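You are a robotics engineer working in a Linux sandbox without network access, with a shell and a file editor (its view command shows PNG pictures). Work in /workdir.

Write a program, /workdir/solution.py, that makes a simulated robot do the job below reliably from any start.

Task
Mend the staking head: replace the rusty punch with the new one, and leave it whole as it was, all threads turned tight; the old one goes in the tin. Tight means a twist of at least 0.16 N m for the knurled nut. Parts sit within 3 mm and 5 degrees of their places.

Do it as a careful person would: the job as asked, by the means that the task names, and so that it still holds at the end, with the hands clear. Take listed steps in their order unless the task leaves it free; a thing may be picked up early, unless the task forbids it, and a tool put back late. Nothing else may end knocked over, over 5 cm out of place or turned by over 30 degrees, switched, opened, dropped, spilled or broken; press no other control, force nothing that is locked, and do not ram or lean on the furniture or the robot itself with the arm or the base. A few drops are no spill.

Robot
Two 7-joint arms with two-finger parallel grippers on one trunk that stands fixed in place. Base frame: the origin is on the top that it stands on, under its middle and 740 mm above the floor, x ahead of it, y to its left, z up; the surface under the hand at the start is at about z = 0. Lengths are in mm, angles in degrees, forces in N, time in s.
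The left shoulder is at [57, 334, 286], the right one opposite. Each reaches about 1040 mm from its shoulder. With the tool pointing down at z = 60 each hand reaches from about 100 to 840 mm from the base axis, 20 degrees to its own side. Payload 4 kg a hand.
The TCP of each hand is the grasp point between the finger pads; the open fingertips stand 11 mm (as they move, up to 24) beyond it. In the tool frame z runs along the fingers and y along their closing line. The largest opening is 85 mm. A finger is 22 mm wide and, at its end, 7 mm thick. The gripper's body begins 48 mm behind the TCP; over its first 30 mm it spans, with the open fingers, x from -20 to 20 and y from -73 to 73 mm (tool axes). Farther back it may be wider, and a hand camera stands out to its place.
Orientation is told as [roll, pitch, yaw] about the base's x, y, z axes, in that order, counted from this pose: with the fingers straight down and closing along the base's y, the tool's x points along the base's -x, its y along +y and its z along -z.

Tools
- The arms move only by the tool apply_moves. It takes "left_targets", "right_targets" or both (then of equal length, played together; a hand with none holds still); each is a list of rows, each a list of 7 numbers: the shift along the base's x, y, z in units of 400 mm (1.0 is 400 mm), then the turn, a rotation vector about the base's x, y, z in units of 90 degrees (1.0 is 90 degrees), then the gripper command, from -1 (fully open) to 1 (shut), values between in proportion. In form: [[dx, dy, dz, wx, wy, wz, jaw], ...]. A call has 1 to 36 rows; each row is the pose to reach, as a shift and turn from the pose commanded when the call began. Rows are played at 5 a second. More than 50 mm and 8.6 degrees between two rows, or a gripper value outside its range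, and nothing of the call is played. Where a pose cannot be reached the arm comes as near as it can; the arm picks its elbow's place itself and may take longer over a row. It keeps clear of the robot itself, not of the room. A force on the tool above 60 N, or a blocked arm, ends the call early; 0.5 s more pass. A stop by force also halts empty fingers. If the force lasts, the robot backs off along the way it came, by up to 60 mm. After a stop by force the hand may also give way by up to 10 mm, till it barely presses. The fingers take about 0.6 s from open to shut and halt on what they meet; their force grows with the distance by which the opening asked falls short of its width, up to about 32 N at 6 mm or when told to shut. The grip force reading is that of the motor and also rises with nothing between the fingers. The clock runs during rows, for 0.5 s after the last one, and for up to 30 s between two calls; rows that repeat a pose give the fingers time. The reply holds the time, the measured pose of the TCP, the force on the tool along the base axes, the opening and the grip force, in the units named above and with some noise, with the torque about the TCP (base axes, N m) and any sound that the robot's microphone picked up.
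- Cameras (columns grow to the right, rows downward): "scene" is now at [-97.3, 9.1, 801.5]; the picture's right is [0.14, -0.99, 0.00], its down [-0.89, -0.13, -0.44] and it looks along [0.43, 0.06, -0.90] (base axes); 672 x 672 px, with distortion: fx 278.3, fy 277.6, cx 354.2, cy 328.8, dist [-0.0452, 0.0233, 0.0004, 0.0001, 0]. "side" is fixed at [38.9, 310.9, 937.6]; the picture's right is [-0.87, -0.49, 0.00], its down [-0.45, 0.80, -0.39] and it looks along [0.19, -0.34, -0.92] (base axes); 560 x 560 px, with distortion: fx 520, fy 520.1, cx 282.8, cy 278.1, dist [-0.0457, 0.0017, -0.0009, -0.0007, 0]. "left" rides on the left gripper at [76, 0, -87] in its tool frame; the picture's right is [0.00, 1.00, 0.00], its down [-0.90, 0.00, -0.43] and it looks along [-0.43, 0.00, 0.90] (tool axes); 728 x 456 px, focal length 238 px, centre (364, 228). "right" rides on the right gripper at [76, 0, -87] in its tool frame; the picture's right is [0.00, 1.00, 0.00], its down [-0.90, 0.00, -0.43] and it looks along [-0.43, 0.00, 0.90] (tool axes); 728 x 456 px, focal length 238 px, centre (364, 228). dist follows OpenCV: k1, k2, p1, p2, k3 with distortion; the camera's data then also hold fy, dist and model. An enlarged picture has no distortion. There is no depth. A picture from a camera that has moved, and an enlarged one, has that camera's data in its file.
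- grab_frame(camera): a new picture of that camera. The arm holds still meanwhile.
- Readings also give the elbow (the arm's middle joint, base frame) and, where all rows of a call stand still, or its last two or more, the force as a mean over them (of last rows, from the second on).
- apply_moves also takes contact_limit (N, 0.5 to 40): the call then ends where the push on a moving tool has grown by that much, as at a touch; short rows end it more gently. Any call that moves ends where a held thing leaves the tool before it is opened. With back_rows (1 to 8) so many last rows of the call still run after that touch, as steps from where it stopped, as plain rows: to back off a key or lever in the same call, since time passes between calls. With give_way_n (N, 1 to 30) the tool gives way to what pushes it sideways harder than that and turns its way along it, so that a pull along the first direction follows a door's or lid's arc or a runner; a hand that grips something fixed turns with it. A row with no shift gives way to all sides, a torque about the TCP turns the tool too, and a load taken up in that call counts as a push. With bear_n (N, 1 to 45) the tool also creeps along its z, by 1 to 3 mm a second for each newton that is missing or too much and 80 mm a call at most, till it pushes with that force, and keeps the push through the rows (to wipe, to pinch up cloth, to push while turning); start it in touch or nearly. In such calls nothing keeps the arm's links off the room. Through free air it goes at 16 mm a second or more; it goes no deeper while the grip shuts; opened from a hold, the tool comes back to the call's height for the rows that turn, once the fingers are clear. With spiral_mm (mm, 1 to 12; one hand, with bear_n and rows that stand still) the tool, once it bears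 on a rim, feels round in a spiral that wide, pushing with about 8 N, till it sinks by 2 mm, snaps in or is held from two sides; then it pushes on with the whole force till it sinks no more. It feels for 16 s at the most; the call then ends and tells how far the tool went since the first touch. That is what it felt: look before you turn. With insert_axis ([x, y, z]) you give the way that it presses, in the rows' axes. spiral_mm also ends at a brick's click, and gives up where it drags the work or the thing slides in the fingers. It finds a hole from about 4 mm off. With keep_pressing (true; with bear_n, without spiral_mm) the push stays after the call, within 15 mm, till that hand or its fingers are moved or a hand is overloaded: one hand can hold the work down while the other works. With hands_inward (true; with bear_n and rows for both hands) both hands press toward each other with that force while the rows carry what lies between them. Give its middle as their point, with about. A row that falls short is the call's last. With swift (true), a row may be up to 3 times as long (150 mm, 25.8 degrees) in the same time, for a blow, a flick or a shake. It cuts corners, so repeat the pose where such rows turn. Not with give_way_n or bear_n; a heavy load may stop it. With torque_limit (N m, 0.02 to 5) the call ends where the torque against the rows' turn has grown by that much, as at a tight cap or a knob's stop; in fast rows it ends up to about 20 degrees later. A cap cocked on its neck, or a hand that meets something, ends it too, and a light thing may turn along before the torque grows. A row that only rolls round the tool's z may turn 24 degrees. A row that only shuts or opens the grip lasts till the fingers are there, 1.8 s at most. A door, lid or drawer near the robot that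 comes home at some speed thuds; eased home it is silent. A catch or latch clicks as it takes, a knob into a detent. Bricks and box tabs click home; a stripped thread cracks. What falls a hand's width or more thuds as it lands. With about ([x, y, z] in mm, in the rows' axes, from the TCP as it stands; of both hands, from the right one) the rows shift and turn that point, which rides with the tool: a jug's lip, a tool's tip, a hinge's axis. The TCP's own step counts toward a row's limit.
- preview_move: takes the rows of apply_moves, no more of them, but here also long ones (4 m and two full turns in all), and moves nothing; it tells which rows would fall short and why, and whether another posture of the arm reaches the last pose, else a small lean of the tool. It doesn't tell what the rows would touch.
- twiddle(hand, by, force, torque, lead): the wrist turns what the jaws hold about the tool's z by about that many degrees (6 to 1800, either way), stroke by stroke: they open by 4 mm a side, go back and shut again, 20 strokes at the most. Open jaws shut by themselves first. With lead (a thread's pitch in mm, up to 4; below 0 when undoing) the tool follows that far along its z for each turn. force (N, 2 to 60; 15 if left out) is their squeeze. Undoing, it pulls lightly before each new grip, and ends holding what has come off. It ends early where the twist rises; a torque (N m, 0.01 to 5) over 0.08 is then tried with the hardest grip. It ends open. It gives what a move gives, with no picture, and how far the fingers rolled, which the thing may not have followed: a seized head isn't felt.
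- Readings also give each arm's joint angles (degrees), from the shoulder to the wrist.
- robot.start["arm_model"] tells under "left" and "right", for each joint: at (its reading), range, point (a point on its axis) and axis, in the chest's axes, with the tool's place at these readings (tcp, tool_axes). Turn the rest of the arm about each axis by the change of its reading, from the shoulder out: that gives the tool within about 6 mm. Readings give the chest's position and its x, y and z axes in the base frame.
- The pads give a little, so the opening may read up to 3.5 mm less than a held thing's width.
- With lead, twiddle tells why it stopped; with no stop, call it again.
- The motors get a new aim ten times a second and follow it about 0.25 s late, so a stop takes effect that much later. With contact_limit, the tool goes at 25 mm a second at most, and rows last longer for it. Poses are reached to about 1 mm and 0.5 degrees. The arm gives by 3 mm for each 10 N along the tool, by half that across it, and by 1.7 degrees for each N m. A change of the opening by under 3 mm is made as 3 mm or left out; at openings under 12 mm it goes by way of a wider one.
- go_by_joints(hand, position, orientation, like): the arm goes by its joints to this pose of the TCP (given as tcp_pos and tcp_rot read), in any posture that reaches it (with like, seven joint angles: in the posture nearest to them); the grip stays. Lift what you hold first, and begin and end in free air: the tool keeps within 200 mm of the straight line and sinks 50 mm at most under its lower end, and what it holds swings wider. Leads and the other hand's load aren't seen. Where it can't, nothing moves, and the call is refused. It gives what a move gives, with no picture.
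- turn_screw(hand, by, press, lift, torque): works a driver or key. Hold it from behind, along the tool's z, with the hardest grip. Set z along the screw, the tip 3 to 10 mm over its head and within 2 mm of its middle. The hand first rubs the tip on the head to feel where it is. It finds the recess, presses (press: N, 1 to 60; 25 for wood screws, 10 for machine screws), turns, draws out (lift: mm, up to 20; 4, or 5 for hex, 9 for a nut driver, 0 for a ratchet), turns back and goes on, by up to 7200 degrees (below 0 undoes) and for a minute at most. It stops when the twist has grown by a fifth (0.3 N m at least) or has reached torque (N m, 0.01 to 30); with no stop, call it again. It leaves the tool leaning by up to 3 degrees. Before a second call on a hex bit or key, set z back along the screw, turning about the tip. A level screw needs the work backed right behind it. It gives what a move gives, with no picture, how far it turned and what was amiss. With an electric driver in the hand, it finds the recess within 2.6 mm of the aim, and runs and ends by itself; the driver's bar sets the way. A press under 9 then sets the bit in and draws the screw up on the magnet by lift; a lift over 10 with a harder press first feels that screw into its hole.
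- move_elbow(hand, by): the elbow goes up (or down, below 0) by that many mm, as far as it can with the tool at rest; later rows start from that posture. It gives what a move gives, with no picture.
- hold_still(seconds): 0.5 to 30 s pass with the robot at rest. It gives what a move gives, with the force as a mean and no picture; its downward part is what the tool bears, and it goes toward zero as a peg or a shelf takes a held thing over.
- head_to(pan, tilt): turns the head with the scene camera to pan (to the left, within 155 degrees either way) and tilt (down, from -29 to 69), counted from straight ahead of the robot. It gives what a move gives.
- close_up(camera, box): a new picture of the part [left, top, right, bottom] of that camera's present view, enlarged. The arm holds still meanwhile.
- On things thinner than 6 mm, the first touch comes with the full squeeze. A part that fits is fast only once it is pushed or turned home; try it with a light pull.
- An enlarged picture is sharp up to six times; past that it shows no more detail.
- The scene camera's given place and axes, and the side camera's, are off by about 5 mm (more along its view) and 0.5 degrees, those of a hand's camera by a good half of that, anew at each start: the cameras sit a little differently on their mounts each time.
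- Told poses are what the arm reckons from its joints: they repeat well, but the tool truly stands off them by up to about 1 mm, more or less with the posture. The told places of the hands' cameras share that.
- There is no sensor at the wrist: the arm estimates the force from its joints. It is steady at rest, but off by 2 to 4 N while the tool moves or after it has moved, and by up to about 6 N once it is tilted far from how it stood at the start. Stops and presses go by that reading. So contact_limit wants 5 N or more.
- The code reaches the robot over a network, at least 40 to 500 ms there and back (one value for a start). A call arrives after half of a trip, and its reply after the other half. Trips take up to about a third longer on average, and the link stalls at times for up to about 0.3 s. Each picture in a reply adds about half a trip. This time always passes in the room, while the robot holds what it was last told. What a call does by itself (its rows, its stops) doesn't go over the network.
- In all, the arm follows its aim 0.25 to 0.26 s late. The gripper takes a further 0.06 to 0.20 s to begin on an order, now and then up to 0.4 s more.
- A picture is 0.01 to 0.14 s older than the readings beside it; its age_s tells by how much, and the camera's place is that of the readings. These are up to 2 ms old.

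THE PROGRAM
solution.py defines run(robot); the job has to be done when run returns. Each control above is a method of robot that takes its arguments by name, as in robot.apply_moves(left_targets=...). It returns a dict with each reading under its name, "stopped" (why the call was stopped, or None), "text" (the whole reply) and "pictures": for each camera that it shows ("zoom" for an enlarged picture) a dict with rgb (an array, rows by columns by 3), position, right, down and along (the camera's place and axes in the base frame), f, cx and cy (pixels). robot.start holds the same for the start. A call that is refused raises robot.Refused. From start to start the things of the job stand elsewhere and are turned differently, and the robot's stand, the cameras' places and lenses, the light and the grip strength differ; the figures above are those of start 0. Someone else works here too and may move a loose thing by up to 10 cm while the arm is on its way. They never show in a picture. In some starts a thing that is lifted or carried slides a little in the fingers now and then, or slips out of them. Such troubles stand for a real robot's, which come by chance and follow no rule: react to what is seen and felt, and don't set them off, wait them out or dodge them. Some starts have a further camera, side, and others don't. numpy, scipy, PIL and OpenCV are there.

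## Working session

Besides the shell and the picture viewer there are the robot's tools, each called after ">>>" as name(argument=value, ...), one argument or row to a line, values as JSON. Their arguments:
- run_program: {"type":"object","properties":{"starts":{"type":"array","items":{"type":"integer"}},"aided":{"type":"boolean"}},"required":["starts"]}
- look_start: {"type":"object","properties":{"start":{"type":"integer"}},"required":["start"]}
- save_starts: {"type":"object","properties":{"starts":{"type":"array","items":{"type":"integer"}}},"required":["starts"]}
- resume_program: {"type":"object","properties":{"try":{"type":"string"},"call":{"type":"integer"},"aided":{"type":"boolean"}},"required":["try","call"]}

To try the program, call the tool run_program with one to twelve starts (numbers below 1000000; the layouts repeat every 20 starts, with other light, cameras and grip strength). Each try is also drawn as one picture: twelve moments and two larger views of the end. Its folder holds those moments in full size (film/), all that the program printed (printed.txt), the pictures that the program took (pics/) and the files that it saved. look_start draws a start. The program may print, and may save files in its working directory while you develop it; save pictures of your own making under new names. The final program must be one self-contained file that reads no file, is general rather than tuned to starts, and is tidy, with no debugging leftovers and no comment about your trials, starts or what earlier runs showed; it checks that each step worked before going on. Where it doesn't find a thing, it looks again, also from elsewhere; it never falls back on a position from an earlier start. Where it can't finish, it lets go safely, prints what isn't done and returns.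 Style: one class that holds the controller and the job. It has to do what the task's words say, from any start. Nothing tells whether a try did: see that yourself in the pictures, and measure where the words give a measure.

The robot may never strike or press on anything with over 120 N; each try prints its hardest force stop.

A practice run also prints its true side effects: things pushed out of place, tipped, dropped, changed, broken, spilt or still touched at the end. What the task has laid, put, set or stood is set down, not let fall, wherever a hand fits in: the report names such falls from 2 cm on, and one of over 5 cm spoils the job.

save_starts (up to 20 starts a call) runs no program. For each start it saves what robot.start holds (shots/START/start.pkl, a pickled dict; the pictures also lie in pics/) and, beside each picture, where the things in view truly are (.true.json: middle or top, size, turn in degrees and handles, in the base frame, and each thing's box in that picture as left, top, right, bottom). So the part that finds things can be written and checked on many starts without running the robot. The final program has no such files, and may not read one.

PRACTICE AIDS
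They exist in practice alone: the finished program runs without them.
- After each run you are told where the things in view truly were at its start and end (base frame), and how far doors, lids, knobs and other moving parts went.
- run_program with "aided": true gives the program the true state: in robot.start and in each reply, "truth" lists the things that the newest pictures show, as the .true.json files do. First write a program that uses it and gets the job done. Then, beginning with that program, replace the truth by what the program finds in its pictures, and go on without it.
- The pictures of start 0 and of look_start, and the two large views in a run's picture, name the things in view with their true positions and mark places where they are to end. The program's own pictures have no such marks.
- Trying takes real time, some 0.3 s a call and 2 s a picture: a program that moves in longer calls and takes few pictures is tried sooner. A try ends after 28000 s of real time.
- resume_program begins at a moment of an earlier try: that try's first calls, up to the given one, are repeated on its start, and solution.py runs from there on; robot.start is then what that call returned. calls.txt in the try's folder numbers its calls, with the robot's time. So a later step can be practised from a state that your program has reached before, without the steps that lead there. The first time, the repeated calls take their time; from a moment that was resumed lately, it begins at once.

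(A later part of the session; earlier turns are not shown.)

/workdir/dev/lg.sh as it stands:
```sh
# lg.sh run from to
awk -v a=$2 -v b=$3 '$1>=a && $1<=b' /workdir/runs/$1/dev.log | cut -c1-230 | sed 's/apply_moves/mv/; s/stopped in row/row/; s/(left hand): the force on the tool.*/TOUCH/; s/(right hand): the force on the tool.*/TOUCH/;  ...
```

>>> run_program(
  starts=[124,125,126,127,128,129,130,131,135,136,139,142],
  aided=true,
)

```text
start 124: the program ran to its end; ended at 844 s after 387 calls; force stops 0; side effects: none; picture: runs/035_start124/film.png
truly, at the start (base frame, mm): staking head middle [136.0, -117.0, 52.0], turned -121.0 degrees; new punch middle [200.0, -270.0, 30.0], turned -97.0 degrees; guard cap middle [136.0, -117.0, 108.0], turned -121.0 degrees; tin top [192.0, 125.0, 4.0], turned -99.0 degrees; staking head leaflet middle [518.0, -107.0, 133.0], turned -95.0 degrees; black hose plug middle [471.0, -557.0, 7.0], turned 0.0 degrees; black hose plug middle [515.0, -557.0, 7.0], turned 0.0 degrees; black hose plug middle [557.0, -557.0, 7.0], turned 0.0 degrees; black air hose middle [493.0, -445.0, 4.0]
truly, at the end (base frame, mm): staking head middle [136.0, -117.0, 52.0], turned -121.0 degrees; new punch middle [136.0, -117.0, 118.0], turned -105.0 degrees; knurled nut middle [136.0, -117.0, 115.0], turned 163.0 degrees; guard cap middle [136.0, -117.0, 108.0], turned 58.0 degrees; rusty punch middle [199.0, 127.0, 9.0], turned 90.0 degrees; tin top [192.0, 125.0, 4.0], turned -99.0 degrees; blue hose plug middle [471.0, 402.0, 7.0], turned 180.0 degrees; black hose plug middle [471.0, -557.0, 7.0], turned 0.0 degrees; black air hose middle [493.0, -445.0, 4.0]; blue hose plug middle [515.0, 402.0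, 7.0], turned -180.0 degrees; black hose plug middle [515.0, -557.0, 7.0], turned 0.0 degrees; blue hose plug middle [557.0, 402.0, 7.0], turned -180.0 degrees; black hose plug middle [557.0, -557.0, 7.0], turned 0.0 degrees; blue air hose middle [493.0, 291.0, 4.0]
INJECT guard cap 45
Trying to take off the guard cap: the guard cap left the fingers.
search guard cap 50
INJECT rusty punch 192
Trying to put the rusty punch in the tin: the rusty punch left the fingers.
search rusty punch 203
INJECT knurled nut 297
Trying to fit the knurled nut: the knurled nut left the fingers.
search knurled nut 302
The staking head is mended.

start 125: the program ran to its end; ended at 2800 s after 1428 calls; force stops 0; side effects: none; picture: runs/035_start125/film.png
truly, at the start (base frame, mm): staking head middle [173.0, 0.0, 52.0], turned 66.0 degrees; new punch middle [74.0, 192.0, 30.0], turned 100.0 degrees; guard cap middle [173.0, 0.0, 108.0], turned 66.0 degrees; tin top [19.0, -173.0, 4.0], turned 109.0 degrees
truly, at the end (base frame, mm): staking head middle [173.0, 0.0, 52.0], turned 67.0 degrees; new punch middle [73.0, 192.0, 30.0], turned 101.0 degrees; knurled nut middle [173.0, -3.0, 126.0], turned -88.0 degrees; guard cap middle [180.0, 139.0, 42.0], turned 71.0 degrees; tin top [19.0, -173.0, 4.0], turned 109.0 degrees
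INJECT knurled nut 75
Trying to take off the knurled nut: the knurled nut left the fingers.
search knurled nut 80
search knurled nut 108
rake False 136
search knurled nut 140
search knurled nut 214
search knurled nut 258
search knurled nut 295
rake False 323
Trying to take off the knurled nut: the fingers do not get round the knurled nut.
search knurled nut 333
rake True 497
search knurled nut 497
search knurled nut 529
search knurled nut 571
rake True 641
search knurled nut 641
rake False 668
search knurled nut 672
Trying to take off the knurled nut: the fingers do not get round the knurled nut.
search knurled nut 712
search knurled nut 751
rake False 791
search knurled nut 795
search knurled nut 838
rake True 898
search knurled nut 898
search knurled nut 944
rake True 1014
Trying to take off the knurled nut: the fingers do not get round the knurled nut.
search knurled nut 1018
search knurled nut 1063
search knurled nut 1111
rake True 1224
search knurled nut 1224
search knurled nut 1270
search knurled nut 1346
rake True 1426
Trying to take off the knurled nut: the fingers do not get round the knurled nut.
Not done: take off the knurled nut; take off the brass collar; put the rusty punch in the tin; fit the new punch; fit the brass collar; fit the knurled nut; fit the guard cap; take the hands away

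start 126: the program ran to its end; ended at 862 s after 362 calls; force stops 0; side effects: none; picture: runs/035_start126/film.png
truly, at the start (base frame, mm): staking head middle [267.0, -14.0, 52.0], turned -96.0 degrees; new punch middle [204.0, -170.0, 30.0], turned -72.0 degrees; guard cap middle [267.0, -14.0, 108.0], turned -96.0 degrees; tin top [204.0, 229.0, 4.0], turned -97.0 degrees; staking head leaflet middle [545.0, 48.0, 133.0], turned -99.0 degrees; black air hose middle [493.0, -345.0, 4.0]; punch block middle [196.0, -172.0, 8.0], turned -72.0 degrees; blue air hose middle [493.0, 391.0, 4.0]; tin middle [204.0, 229.0, 13.0], turned -97.0 degrees; black hose plug middle [471.0, -457.0, 7.0], turned 0.0 degrees; black hose plug middle [515.0, -457.0, 7.0], turned 0.0 degrees; black hose plug middle [557.0, -457.0, 7.0], turned 0.0 degrees
truly, at the end (base frame, mm): staking head middle [267.0, -14.0, 52.0], turned -96.0 degrees; new punch middle [267.0, -14.0, 118.0], turned -59.0 degrees; guard cap middle [267.0, -14.0, 108.0], turned -175.0 degrees; rusty punch middle [206.0, 235.0, 9.0], turned -10.0 degrees; tin top [205.0, 239.0, 4.0], turned -99.0 degrees; black hose plug middle [471.0, -457.0, 7.0], turned 0.0 degrees; blue hose plug middle [471.0, 502.0, 7.0], turned 180.0 degrees; black hose plug middle [515.0, -457.0, 7.0], turned 0.0 degrees; blue hose plug middle [515.0, 502.0, 7.0], turned -180.0 degrees; blue air hose middle [493.0, 391.0, 4.0]; black air hose middle [493.0, -345.0, 4.0]; black hose plug middle [557.0, -457.0, 7.0], turned 0.0 degrees; blue hose plug middle [557.0, 502.0, 7.0], turned -180.0 degrees
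INJECT guard cap 37
Trying to take off the guard cap: the guard cap left the fingers.
search guard cap 42
INJECT knurled nut 105
Trying to take off the knurled nut: the knurled nut left the fingers.
search knurled nut 110
slid knurled nut 258
INJECT guard cap 301
Trying to fit the guard cap: the guard cap left the fingers.
search guard cap 306
The staking head is mended.

start 127: the program ran to its end; ended at 960 s after 573 calls; force stops 0; side effects: none; picture: runs/035_start127/film.png
truly, at the start (base frame, mm): staking head middle [178.0, 57.0, 52.0], turned -63.0 degrees; new punch middle [178.0, -175.0, 30.0], turned -75.0 degrees; guard cap middle [178.0, 57.0, 108.0], turned -63.0 degrees; tin top [236.0, 232.0, 4.0], turned -74.0 degrees; staking head leaflet middle [532.0, -9.0, 133.0], turned -73.0 degrees; blue air hose middle [493.0, 390.0, 4.0]; blue hose plug middle [471.0, 502.0, 7.0], turned 180.0 degrees; blue hose plug middle [515.0, 502.0, 7.0], turned -180.0 degrees; blue hose plug middle [557.0, 502.0, 7.0], turned -180.0 degrees; black air hose middle [493.0, -345.0, 4.0]; tin middle [236.0, 232.0, 13.0], turned -74.0 degrees; punch block middle [170.0, -177.0, 8.0], turned -75.0 degrees
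truly, at the end (base frame, mm): staking head middle [178.0, 57.0, 52.0], turned -63.0 degrees; new punch middle [178.0, 57.0, 118.0], turned -60.0 degrees; brass collar middle [-33.0, 220.0, 8.0], turned 59.0 degrees; knurled nut middle [351.0, -171.0, 18.0], turned -100.0 degrees; guard cap middle [280.0, -70.0, 42.0], turned -103.0 degrees; rusty punch middle [230.0, 232.0, 9.0], turned -70.0 degrees; tin top [236.0, 232.0, 4.0], turned -74.0 degrees; blue hose plug middle [471.0, 502.0, 7.0], turned 180.0 degrees; black hose plug middle [471.0, -457.0, 7.0], turned 0.0 degrees; blue hose plug middle [515.0, 502.0, 7.0], turned -180.0 degrees; black hose plug middle [515.0, -457.0, 7.0], turned 0.0 degrees; blue air hose middle [493.0, 390.0, 4.0]; black air hose middle [493.0, -345.0, 4.0]; blue hose plug middle [557.0, 502.0, 7.0], turned -180.0 degrees; black hose plug middle [557.0, -457.0, 7.0], turned 0.0 degrees
slid brass collar 91
slid rusty punch 112
INJECT brass collar 168
Trying to fit the brass collar: the brass collar left the fingers.
search brass collar 173
Trying to fit the brass collar: the brass collar is not found.
search brass collar 274
Trying to fit the brass collar: the brass collar is not found.
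search brass collar 374
Trying to fit the brass collar: the brass collar is not found.
search brass collar 474
Trying to fit the brass collar: the brass collar is not found.
Not done: fit the brass collar; fit the knurled nut; fit the guard cap; take the hands away

start 128: the program ran to its end; ended at 995 s after 477 calls; force stops 0; side effects: none; picture: runs/035_start128/film.png
truly, at the start (base frame, mm): staking head middle [271.0, -3.0, 52.0], turned -128.0 degrees; new punch middle [172.0, -180.0, 30.0], turned -108.0 degrees; guard cap middle [271.0, -3.0, 108.0], turned -128.0 degrees; tin top [166.0, 189.0, 4.0], turned -80.0 degrees; staking head leaflet middle [489.0, -8.0, 133.0], turned -94.0 degrees; blue air hose middle [443.0, 340.0, 4.0]; black air hose middle [443.0, -395.0, 4.0]; punch block middle [164.0, -178.0, 8.0], turned -108.0 degrees; blue hose plug middle [421.0, 452.0, 7.0], turned 180.0 degrees; tin middle [166.0, 189.0, 13.0], turned -80.0 degrees; blue hose plug middle [465.0, 452.0, 7.0], turned -180.0 degrees; blue hose plug middle [507.0, 452.0, 7.0], turned -180.0 degrees
truly, at the end (base frame, mm): staking head middle [271.0, -3.0, 52.0], turned -128.0 degrees; new punch middle [271.0, -3.0, 118.0], turned -143.0 degrees; guard cap middle [271.0, -3.0, 108.0], turned -29.0 degrees; rusty punch middle [170.0, 185.0, 9.0], turned -170.0 degrees; tin top [166.0, 189.0, 4.0], turned -80.0 degrees; blue hose plug middle [421.0, 452.0, 7.0], turned 180.0 degrees; black hose plug middle [421.0, -507.0, 7.0], turned 0.0 degrees; blue hose plug middle [465.0, 452.0, 7.0], turned -180.0 degrees; black hose plug middle [465.0, -507.0, 7.0], turned 0.0 degrees; black air hose middle [443.0, -395.0, 4.0];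 blue hose plug middle [507.0, 452.0, 7.0], turned -180.0 degrees; black hose plug middle [507.0, -507.0, 7.0], turned 0.0 degrees; blue air hose middle [443.0, 340.0, 4.0]
Trying to take off the guard cap: the guard cap left the fingers.
search guard cap 41
slid guard cap 67
INJECT knurled nut 103
Trying to take off the knurled nut: the knurled nut left the fingers.
search knurled nut 109
slid knurled nut 135
INJECT brass collar 150
Trying to take off the brass collar: the brass collar left the fingers.
search brass collar 156
make room brass collar 177
make room brass collar 195
rake True 205
search brass collar 205
slid brass collar 245
INJECT new punch 293
Trying to fit the new punch: the new punch left the fingers.
search new punch 298
Trying to fit the knurled nut: the fingers closed to 0.0 mm, not on the knurled nut.
search knurled nut 410
The staking head is mended.

start 129: the program ran to its end; ended at 1465 s after 642 calls; force stops 0; side effects: rusty punch was dropped, not set down; picture: runs/035_start129/film.png
truly, at the start (base frame, mm): staking head middle [158.0, -65.0, 52.0], turned -83.0 degrees; new punch middle [115.0, -219.0, 30.0], turned -90.0 degrees; guard cap middle [158.0, -65.0, 108.0], turned -83.0 degrees; tin top [96.0, 170.0, 4.0], turned -63.0 degrees; staking head leaflet middle [426.0, -33.0, 133.0], turned -82.0 degrees; black air hose middle [393.0, -395.0, 4.0]; black hose plug middle [371.0, -507.0, 7.0], turned 0.0 degrees; black hose plug middle [415.0, -507.0, 7.0], turned 0.0 degrees; black hose plug middle [457.0, -507.0, 7.0], turned 0.0 degrees
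truly, at the end (base frame, mm): staking head middle [158.0, -65.0, 52.0], turned -84.0 degrees; new punch middle [-55.0, -192.0, 5.0], turned -54.0 degrees; brass collar middle [281.0, -160.0, 6.0], turned 2.0 degrees; knurled nut middle [240.0, 220.0, 18.0], turned -72.0 degrees; guard cap middle [230.0, -240.0, 42.0], turned -118.0 degrees; rusty punch middle [98.0, 174.0, 9.0], turned 110.0 degrees; tin top [96.0, 170.0, 4.0], turned -63.0 degrees; blue hose plug middle [371.0, 452.0, 7.0], turned 180.0 degrees; black hose plug middle [371.0, -507.0, 7.0], turned 0.0 degrees; blue hose plug middle [415.0, 452.0, 7.0], turned -180.0 degrees; black hose plug middle [415.0, -507.0, 7.0], turned 0.0 degrees; blue hose plug middle [457.0, 452.0, 7.0], turned -180.0 degrees; black hose plug middle [457.0, -507.0, 7.0], turned 0.0 degrees; black air hose middle [393.0, -395.0, 4.0]; blue air hose middle [393.0, 340.0, 4.0]
INJECT rusty punch 108
Trying to put the rusty punch in the tin: the rusty punch left the fingers.
search rusty punch 113
INJECT new punch 187
Trying to fit the new punch: the new punch left the fingers.
search new punch 192
search new punch 240
make room new punch 278
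make room new punch 296
rake False 296
Trying to fit the new punch: neither hand gets to the new punch.
search new punch 301
Trying to fit the new punch: the new punch is not found.
search new punch 405
search new punch 453
make room new punch 533
rake False 533
Trying to fit the new punch: neither hand gets to the new punch.
search new punch 539
Trying to fit the new punch: the new punch is not found.
Not done: fit the new punch; fit the brass collar; fit the knurled nut; fit the guard cap; take the hands away

start 130: the program ran to its end; ended at 1401 s after 708 calls; force stops 0; side effects: none; picture: runs/035_start130/film.png
truly, at the start (base frame, mm): staking head middle [168.0, -67.0, 52.0], turned -56.0 degrees; new punch middle [159.0, -241.0, 30.0], turned -106.0 degrees; guard cap middle [168.0, -67.0, 108.0], turned -56.0 degrees; tin top [186.0, 138.0, 4.0], turned -77.0 degrees; staking head leaflet middle [478.0, -114.0, 133.0], turned -82.0 degrees; blue air hose middle [443.0, 290.0, 4.0]; black air hose middle [443.0, -445.0, 4.0]; black hose plug middle [421.0, -557.0, 7.0], turned 0.0 degrees; black hose plug middle [465.0, -557.0, 7.0], turned 0.0 degrees; black hose plug middle [507.0, -557.0, 7.0], turned 0.0 degrees; blue hose plug middle [507.0, 402.0, 7.0], turned -180.0 degrees; blue hose plug middle [465.0, 402.0, 7.0], turned -180.0 degrees
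truly, at the end (base frame, mm): staking head middle [168.0, -67.0, 52.0], turned -56.0 degrees; new punch middle [170.0, -74.0, 128.0], turned -155.0 degrees; brass collar middle [310.0, -161.0, 6.0], turned -98.0 degrees; knurled nut middle [341.0, 169.0, 18.0], turned -65.0 degrees; guard cap middle [281.0, 10.0, 42.0], turned -70.0 degrees; rusty punch middle [182.0, 139.0, 9.0], turned -90.0 degrees; tin top [186.0, 138.0, 4.0], turned -77.0 degrees; blue hose plug middle [421.0, 402.0, 7.0], turned 180.0 degrees; black air hose middle [443.0, -445.0, 4.0]; black hose plug middle [421.0, -557.0, 7.0], turned 0.0 degrees; blue hose plug middle [465.0, 402.0, 7.0], turned -180.0 degrees; black hose plug middle [465.0, -557.0, 7.0], turned 0.0 degrees; blue hose plug middle [507.0, 402.0, 7.0], turned -180.0 degrees; black hose plug middle [507.0, -557.0, 7.0], turned 0.0 degrees; blue air hose middle [443.0, 290.0, 4.0]
INJECT brass collar 89
Trying to take off the brass collar: the brass collar left the fingers.
search brass collar 96
INJECT new punch 178
Trying to fit the new punch: the new punch left the fingers.
search new punch 183
Trying to fit the new punch: it does not sit in its place.
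search new punch 229
search new punch 286
search new punch 393
Trying to fit the new punch: the new punch is not found.
search new punch 501
Trying to fit the new punch: the new punch is not found.
search new punch 605
Trying to fit the new punch: the new punch is not found.
Not done: fit the new punch; fit the brass collar; fit the knurled nut; fit the guard cap; take the hands away

start 131: the program ran to its end; ended at 906 s after 409 calls; force stops 0; side effects: none; picture: runs/035_start131/film.png
truly, at the start (base frame, mm): staking head middle [181.0, 89.0, 52.0], turned 20.0 degrees; new punch middle [109.0, 234.0, 30.0], turned 92.0 degrees; guard cap middle [181.0, 89.0, 108.0], turned 20.0 degrees; tin top [68.0, -139.0, 4.0], turned 87.0 degrees
truly, at the end (base frame, mm): staking head middle [181.0, 89.0, 52.0], turned 20.0 degrees; new punch middle [181.0, 89.0, 118.0], turned 116.0 degrees; brass collar middle [181.0, 89.0, 124.0], turned -39.0 degrees; knurled nut middle [181.0, 89.0, 115.0], turned -20.0 degrees; guard cap middle [181.0, 89.0, 108.0], turned 20.0 degrees; rusty punch middle [65.0, -138.0, 9.0], turned 90.0 degrees; tin top [68.0, -139.0, 4.0], turned 87.0 degrees
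slid guard cap 35
INJECT knurled nut 71
Trying to take off the knurled nut: the knurled nut left the fingers.
search knurled nut 76
INJECT brass collar 117
Trying to take off the brass collar: the brass collar left the fingers.
search brass collar 123
INJECT brass collar 231
Trying to fit the brass collar: the brass collar left the fingers.
search brass collar 237
Trying to fit the knurled nut: the knurled nut left the fingers.
search knurled nut 290
The staking head is mended.

start 135: the program ran to its end; ended at 2594 s after 1548 calls; force stops 0; side effects: punch nut on the floor; picture: runs/035_start135/film.png
truly, at the start (base frame, mm): staking head middle [241.0, -3.0, 52.0], turned 87.0 degrees; new punch middle [123.0, 201.0, 30.0], turned 120.0 degrees; guard cap middle [241.0, -3.0, 108.0], turned 87.0 degrees; tin top [125.0, -190.0, 4.0], turned 93.0 degrees; tin middle [125.0, -190.0, 13.0], turned 93.0 degrees
truly, at the end (base frame, mm): staking head middle [241.0, -3.0, 52.0], turned 87.0 degrees; new punch middle [123.0, 201.0, 30.0], turned 120.0 degrees; brass collar middle [241.0, -3.0, 124.0], turned 106.0 degrees; knurled nut middle [568.0, 1201.0, -722.0], turned 4.0 degrees; guard cap middle [261.0, -180.0, 42.0], turned 79.0 degrees; rusty punch middle [241.0, -3.0, 118.0], turned 88.0 degrees; tin top [125.0, -190.0, 4.0], turned 93.0 degrees
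INJECT guard cap 37
Trying to take off the guard cap: the guard cap left the fingers.
search guard cap 42
INJECT knurled nut 116
Trying to take off the knurled nut: the knurled nut left the fingers.
search knurled nut 121
search knurled nut 152
search knurled nut 187
rake False 214
search knurled nut 218
search knurled nut 252
rake True 294
search knurled nut 294
Trying to take off the knurled nut: the fingers do not get round the knurled nut.
search knurled nut 335
rake False 358
search knurled nut 362
search knurled nut 403
make room knurled nut 441
rake True 528
search knurled nut 528
search knurled nut 559
search knurled nut 594
Trying to take off the knurled nut: the left arm stopped short (out of reach).
search knurled nut 648
search knurled nut 685
rake True 735
search knurled nut 735
rake True 774
search knurled nut 774
make room knurled nut 807
rake True 910
search knurled nut 910
search knurled nut 944
Trying to take off the knurled nut: the right arm stopped short (out of reach).
search knurled nut 1086
search knurled nut 1131
search knurled nut 1175
rake True 1233
search knurled nut 1233
make room knurled nut 1266
rake True 1395
search knurled nut 1395
Trying to take off the knurled nut: the right arm stopped short (out of reach).
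Not done: take off the knurled nut; take off the brass collar; put the rusty punch in the tin; fit the new punch; fit the brass collar; fit the knurled nut; fit the guard cap; take the hands away

start 136: the program ran to its end; ended at 719 s after 297 calls; force stops 0; side effects: none; picture: runs/035_start136/film.png
truly, at the start (base frame, mm): staking head middle [141.0, 111.0, 52.0], turned -51.0 degrees; new punch middle [206.0, -41.0, 30.0], turned -83.0 degrees; guard cap middle [141.0, 111.0, 108.0], turned -51.0 degrees; tin top [188.0, 322.0, 4.0], turned -94.0 degrees; staking head leaflet middle [513.0, 129.0, 133.0], turned -87.0 degrees; punch block middle [198.0, -42.0, 8.0], turned -83.0 degrees; blue air hose middle [493.0, 490.0, 4.0]; blue hose plug middle [471.0, 602.0, 7.0], turned 180.0 degrees; blue hose plug middle [515.0, 602.0, 7.0], turned -180.0 degrees; blue hose plug middle [557.0, 602.0, 7.0], turned -180.0 degrees; black air hose middle [493.0, -245.0, 4.0]; tin middle [188.0, 322.0, 13.0], turned -94.0 degrees
truly, at the end (base frame, mm): staking head middle [141.0, 111.0, 52.0], turned -51.0 degrees; new punch middle [141.0, 111.0, 118.0], turned -47.0 degrees; guard cap middle [141.0, 111.0, 108.0], turned -40.0 degrees; rusty punch middle [188.0, 319.0, 9.0], turned -10.0 degrees; tin top [188.0, 322.0, 4.0], turned -94.0 degrees; blue air hose middle [493.0, 490.0, 4.0]; black hose plug middle [471.0, -357.0, 7.0], turned 0.0 degrees; blue hose plug middle [471.0, 602.0, 7.0], turned 180.0 degrees; black hose plug middle [515.0, -357.0, 7.0], turned 0.0 degrees; blue hose plug middle [515.0, 602.0, 7.0], turned -180.0 degrees; black hose plug middle [557.0, -357.0, 7.0], turned 0.0 degrees; blue hose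 plug middle [557.0, 602.0, 7.0], turned -180.0 degrees; tin middle [188.0, 322.0, 13.0], turned -94.0 degrees
INJECT guard cap 33
Trying to take off the guard cap: the guard cap left the fingers.
search guard cap 38
INJECT new punch 152
Trying to fit the new punch: the new punch left the fingers.
search new punch 158
INJECT brass collar 205
Trying to fit the brass collar: the brass collar left the fingers.
search brass collar 210
The staking head is mended.

start 139: the program ran to its end; ended at 836 s after 343 calls; force stops 0; side effects: rusty punch was dropped, not set down; picture: runs/035_start139/film.png
truly, at the start (base frame, mm): staking head middle [182.0, -22.0, 52.0], turned -114.0 degrees; new punch middle [195.0, -230.0, 30.0], turned -110.0 degrees; guard cap middle [182.0, -22.0, 108.0], turned -114.0 degrees; tin top [184.0, 142.0, 4.0], turned -91.0 degrees; staking head leaflet middle [537.0, -118.0, 133.0], turned -106.0 degrees; tin middle [184.0, 142.0, 13.0], turned -91.0 degrees; punch block middle [187.0, -227.0, 8.0], turned -110.0 degrees; blue air hose middle [493.0, 291.0, 4.0]; black air hose middle [493.0, -445.0, 4.0]
truly, at the end (base frame, mm): staking head middle [181.0, -23.0, 52.0], turned -114.0 degrees; new punch middle [181.0, -23.0, 118.0], turned -116.0 degrees; guard cap middle [181.0, -23.0, 108.0], turned -169.0 degrees; rusty punch middle [182.0, 143.0, 9.0], turned 90.0 degrees; tin top [184.0, 142.0, 4.0], turned -91.0 degrees; blue hose plug middle [471.0, 402.0, 7.0], turned 180.0 degrees; black hose plug middle [471.0, -557.0, 7.0], turned 0.0 degrees; black air hose middle [493.0, -445.0, 4.0]; blue hose plug middle [515.0, 402.0, 7.0], turned -180.0 degrees; black hose plug middle [515.0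, -557.0, 7.0], turned 0.0 degrees; blue hose plug middle [557.0, 402.0, 7.0], turned -180.0 degrees; black hose plug middle [557.0, -557.0, 7.0], turned 0.0 degrees; blue air hose middle [493.0, 291.0, 4.0]
INJECT brass collar 91
Trying to take off the brass collar: the brass collar left the fingers.
search brass collar 96
slid brass collar 133
INJECT rusty punch 152
Trying to put the rusty punch in the tin: the rusty punch left the fingers.
search rusty punch 157
INJECT brass collar 233
Trying to fit the brass collar: the brass collar left the fingers.
search brass collar 238
The staking head is mended.

start 142: the program ran to its end; ended at 786 s after 334 calls; force stops 0; side effects: none; picture: runs/035_start142/film.png
truly, at the start (base frame, mm): staking head middle [213.0, 82.0, 52.0], turned 7.0 degrees; new punch middle [84.0, 229.0, 30.0], turned 78.0 degrees; guard cap middle [213.0, 82.0, 108.0], turned 7.0 degrees; tin top [104.0, -111.0, 4.0], turned 81.0 degrees
truly, at the end (base frame, mm): staking head middle [213.0, 82.0, 52.0], turned 7.0 degrees; new punch middle [213.0, 82.0, 118.0], turned 53.0 degrees; brass collar middle [213.0, 82.0, 124.0], turned 31.0 degrees; knurled nut middle [213.0, 82.0, 115.0], turned 14.0 degrees; guard cap middle [213.0, 82.0, 108.0], turned 0.0 degrees; rusty punch middle [99.0, -107.0, 9.0], turned 91.0 degrees; tin top [104.0, -110.0, 4.0], turned 81.0 degrees
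INJECT brass collar 93
Trying to take off the brass collar: the brass collar left the fingers.
search brass collar 98
INJECT rusty punch 152
Trying to put the rusty punch in the tin: the rusty punch left the fingers.
search rusty punch 157
INJECT brass collar 242
Trying to fit the brass collar: the brass collar left the fingers.
search brass collar 247
slid guard cap 322
The staking head is mended.
```

```bash
cd /workdir; cp dev/core.py dev/core_035.py; for r in 139:152:215 129:108:170; do IFS=: read s a b <<< "$r"; echo == $s; sh dev/lg.sh 035_start$s $a $b | grep -v "  fit" | grep "found\|'cl'\|RAISED\|hold \|=====\|went" | cut -c1-170 | tail -14; done; grep -il "dropped\|fell\|fall" runs/035_start139/* 2>/dev/null
```

```text
== 139
176 t425 r mv [188.5,144.6,41.5,-165.3,-0.1] w 29.2 F [-0.3,0.8,0.1] {'cl': 8}  
179 t429 r mv [188.7,144.8,56.8,-165.3,-0.1] w 9.9 F [-0.5,0.7,-0.4] {'cl': 25}  
182 t434 r   went cost 10 (best 10) opening 0
186 t441 r   went cost 151 (best 151) opening 0
187 t441 r hold rusty punch [-0.3  0.  36.5] pitch 0.2  ([189.0,143.0,57.0],110,50)
189 t447 r mv [177.5,143.5,32.0,-179.9,49.8] w 9.9 F [1.3,1.6,2.6] {'cl': 6} row 14 TOUCH
195 t457 r   went cost 1 (best 1) opening 70
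196 t457 r ===== fit the new punch
202 t474 l   went cost 25 (best 25) opening 29
205 t481 l mv [194.5,-230.7,43.9,105.1,0.1] w 28.8 F [-0.2,0.5,1.3] {'cl': 8}  
208 t485 l mv [194.2,-230.8,59.1,105.2,0.2] w 9.9 F [-0.1,0.6,-1.8] {'cl': 25}  
211 t491 l   went cost 1 (best 1) opening 0
212 t491 l hold new punch [-1.  -0.  37.9] pitch 0.2  ([175.0,9.0,150.0],-116.0,0)
215 t495 l hold new punch [-1.2 -0.  38.2] pitch 0.3  ([183.0,-23.0,135.0],-116.0,0)
== 129
129 t307 r   went cost 1 (best 1) opening 70
133 t314 r   went cost 0 (best 0) opening 70
137 t322 r   went cost 0 (best 0) opening 70
138 t322 r found [114.  156.9   9.1] [ 0.56 -0.83  0.  ] ([115.0,157.0,9.0],-146.0,90)
141 t333 r   went cost 36 (best 36) opening 29
144 t339 r mv [110,162.8,29.6,-56.3,0.1] w 28.4 F [0.4,-0.1,1.3] {'cl': 8}  
147 t343 r mv [109.9,163.1,45.3,-56.3,0.1] w 9.6 F [-0.6,3.1,1.6] {'cl': 25}  
150 t350 r   went cost 27 (best 27) opening 0
154 t354 r   went cost 27 (best 27) opening 0
155 t354 r hold rusty punch [16.3  0.  20.8] pitch 0.1  ([98.0,172.0,44.0],110,90)
157 t360 r mv [104.7,174.9,29.8,-159.9,0.4] w 9.6 F [-0.4,0.3,3.0] {'cl': 6} row 14 TOUCH
163 t367 r   went cost 6 (best 6) opening 70
164 t367 r ===== fit the new punch
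170 t382 l   went cost -26 (best -26) opening 85
runs/035_start139/solution.py
```

```bash
cd /workdir; sh dev/lg.sh 035_start130 178 232 | grep -v "preview" | grep "found\|'cl'\|RAISED\|hold \|=====\|went\|bear\|fit v" | cut -c1-190 | tail -34
```

```text
200 t399 l   fit v37 ['glint'] n 5 reach 2.5 at [131.1,-250.1,5.0] axis [0.36,0.93,-0.0] moved [1.9,-2.4,-0.0] q 0.38 0.1s
200 t399 l   fit v37 ['punch'] n 1 reach 26.0 at [139.2,-226.5,16.0] axis [0,0,1.0] moved [-15.7,12.5,0.0] q 0.24 0.0s
200 t399 l   fit v37 ['glint'] n 36 reach 26.0 at [128.0,-265.4,21.0] axis [0.35,0.94,-0.0] moved [-2.9,-26.4,-0.0] q 0.38 0.6s
200 t399 l   fit v37 ['glint'] n 5 reach 2.5 at [128.0,-265.4,21.0] axis [0.35,0.94,-0.0] moved [2.3,-1.0,-0.0] q 0.38 0.1s
200 t399 l   fit v37 ['punch'] n 1 reach 26.0 at [138.9,-225.8,6.0] axis [0,1.0] moved [-15.9,13.3,0.0] q 0.24 0.0s
203 t404 l   went cost 1 (best 1) opening 70
204 t404 l   fit v38 ['punch'] n 1 reach 26.0 at [229.8,-79.5,0.1] axis [0,0,1.0] moved [7.4,-25.9,0.1] q 0.39 0.2s
204 t404 l   fit v38 ['glint'] n 36 reach 26.0 at [247.4,-85.3,5.0] axis [-0.5,0.87,0.0] moved [49.0,-31.7,0.0] q 0.33 0.7s
204 t404 l   fit v38 ['glint'] n 5 reach 2.5 at [247.6,-86.7,5.0] axis [-0.46,0.89,0.0] moved [2.5,-0.3,-0.0] q 0.35 0.1s
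204 t404 l   fit v38 ['punch'] n 1 reach 26.0 at [231.3,-81.7,14.2] axis [0,1.0] moved [7.1,-24.8,0.2] q 0.41 0.0s
204 t404 l   fit v38 ['glint'] n 36 reach 26.0 at [248.4,-88.2,19.0] axis [-0.5,0.87,0.0] moved [48.2,-31.3,0.0] q 0.31 0.6s
204 t404 l   fit v38 ['glint'] n 5 reach 2.5 at [247.4,-87.7,19.0] axis [-0.45,0.89,-0.0] moved [1.2,1.6,-0.0] q 0.35 0.1s
204 t404 l   fit v38 ['glint'] n 72 reach 26.0 at [246.8,-84.3,4.6] axis [-0.48,0.81,0.33] moved [45.9,-28.8,-0.1] q 0.32 1.1s
204 t404 l   fit v38 ['glint'] n 5 reach 2.5 at [246.8,-84.3,4.6] axis [-0.49,0.81,0.32] moved [2.1,1.1,-0.1] q 0.31 0.1s
204 t404 l   fit v38 ['glint'] n 72 reach 26.0 at [256.8,-83.6,33.8] axis [-0.5,0.59,-0.63] moved [51.3,-26.7,29.9] q 0.30 1.2s
204 t404 l   fit v38 ['glint'] n 5 reach 2.5 at [257.1,-84.4,33.8] axis [-0.48,0.62,-0.62] moved [1.8,0.4,-0.0] q 0.29 0.1s
204 t404 l found [ 160.7 -209.4   30.4] [-0. -0.  1.] ([161.0,-210,40.0],-136.0,0)
207 t413 l   went cost 2 (best 2) opening 29
208 t413 l   fit v39 ['punch'] n 1 reach 22 at [160.2,-208.2,7.0] axis [0,1.0] moved [-0.5,1.1,0.6] q 0.62 0.2s
210 t420 l mv [160.2,-208.6,43.6,119.8,-0.1] w 28.8 F [1.8,1.0,1.5] {'cl': 8}  
211 t420 l   fit v40 ['punch'] n 1 reach 8 at [158.9,-204.5,6.5] axis [-0.01,0,1.0] moved [-1.3,3.7,-0.5] q 0.52 0.2s
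213 t423 l mv [160.5,-208.1,58.9,119.8,-0.1] w 9.6 F [2.0,0.5,1.6] {'cl': 25}  
216 t427 l   went cost 1 (best 1) opening 0
217 t427 l   fit v41 ['punch'] n 1 reach 0.3 at [163.3,-37.5,125.1] axis [0,0,1.0] moved [-0.1,-0.3,-0.3] q 0.60 0.2s
217 t427 l   fit v41 ['punch'] n 13 reach 8 at [162.4,-30.9,130.6] axis [0.05,-0.32,0.95] moved [-0.9,6.3,10.3] q 0.69 0.3s
217 t427 l hold new punch [-3.8  0.  37.3] pitch -0.2  ([164.0,-43.0,159.0],-155.0,0)
218 t427 l   fit v42 ['holder'] n 1 reach 8 at [169.3,-67.9,0.9] axis [0,0,1.0] moved [0.5,0.3,0.9] q 0.83 0.2s
220 t430 l   fit v43 ['punch'] n 1 reach 0.3 at [169.2,-67.8,110.6] axis [0,0,1.0] moved [-0.1,-0.2,0.2] q 0.59 0.2s
220 t430 l   fit v43 ['punch'] n 13 reach 8 at [168.4,-60.9,115.7] axis [0.05,-0.32,0.95] moved [-0.9,6.7,10.3] q 0.68 0.3s
220 t430 l hold new punch [-3.7  0.  37.1] pitch -0.2  ([169.0,-73.0,145.0],-156.0,0)
221 t434 l mv [170.1,-72.0,131.7,100.2,0.0] w 9.6 F [0.9,0.3,2.3] {'cl': 8} row 13 TOUCH
225 t438 l   went cost 1 (best 1) opening 70
226 t438 l   fit v44 ['holder'] n 1 reach 6 at [169.4,-68.4,0.9] axis [0,0,1.0] moved [0.1,-0.5,0.9] q 0.69 0.2s
226 t438 l   fit v44 ['punch'] n 9 reach 0.5 at [169.7,-69.1,94.4] axis [0,0,1.0] moved [0.3,-0.7,-0.5] q 0.26 0.1s
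```

```bash
cd /workdir; ls; ls dev | head -80; wc -l dev/core.py dev/core_030.py solution.py; diff dev/core.py dev/core_035.py && echo same
```

```text
dev
pics
runs
shots
solution.py
start0
base.py
core.py
core_020.py
core_024.py
core_027.py
core_029.py
core_030.py
core_035.py
drops.py
ds.py
e1.py
e10.py
e2.py
e3.py
e4.py
e5.py
e6.py
e7.py
e8.py
e9.py
ed.py
f_cap.py
f_drop.py
f_mast.py
f_move.py
f_post.py
f_res.py
fs.py
fs2.py
fs3.py
fs4.py
fv.py
harness.py
hh.py
hs.py
hv.py
idd.py
idt.py
lg.sh
lv.py
mk.sh
mont.py
ov.py
pm.py
qs.py
r.py
refit.py
st.py
t1.py
t10.py
t11.py
t12.py
t13.py
t14.py
t15.py
t16.py
t17.py
t18.py
t2.py
t3.py
t4.py
t5.py
t6.py
t7.py
t8.py
t9.py
vis.py
  1575 dev/core.py
  1478 dev/core_030.py
  1683 solution.py
  4736 total
same
```

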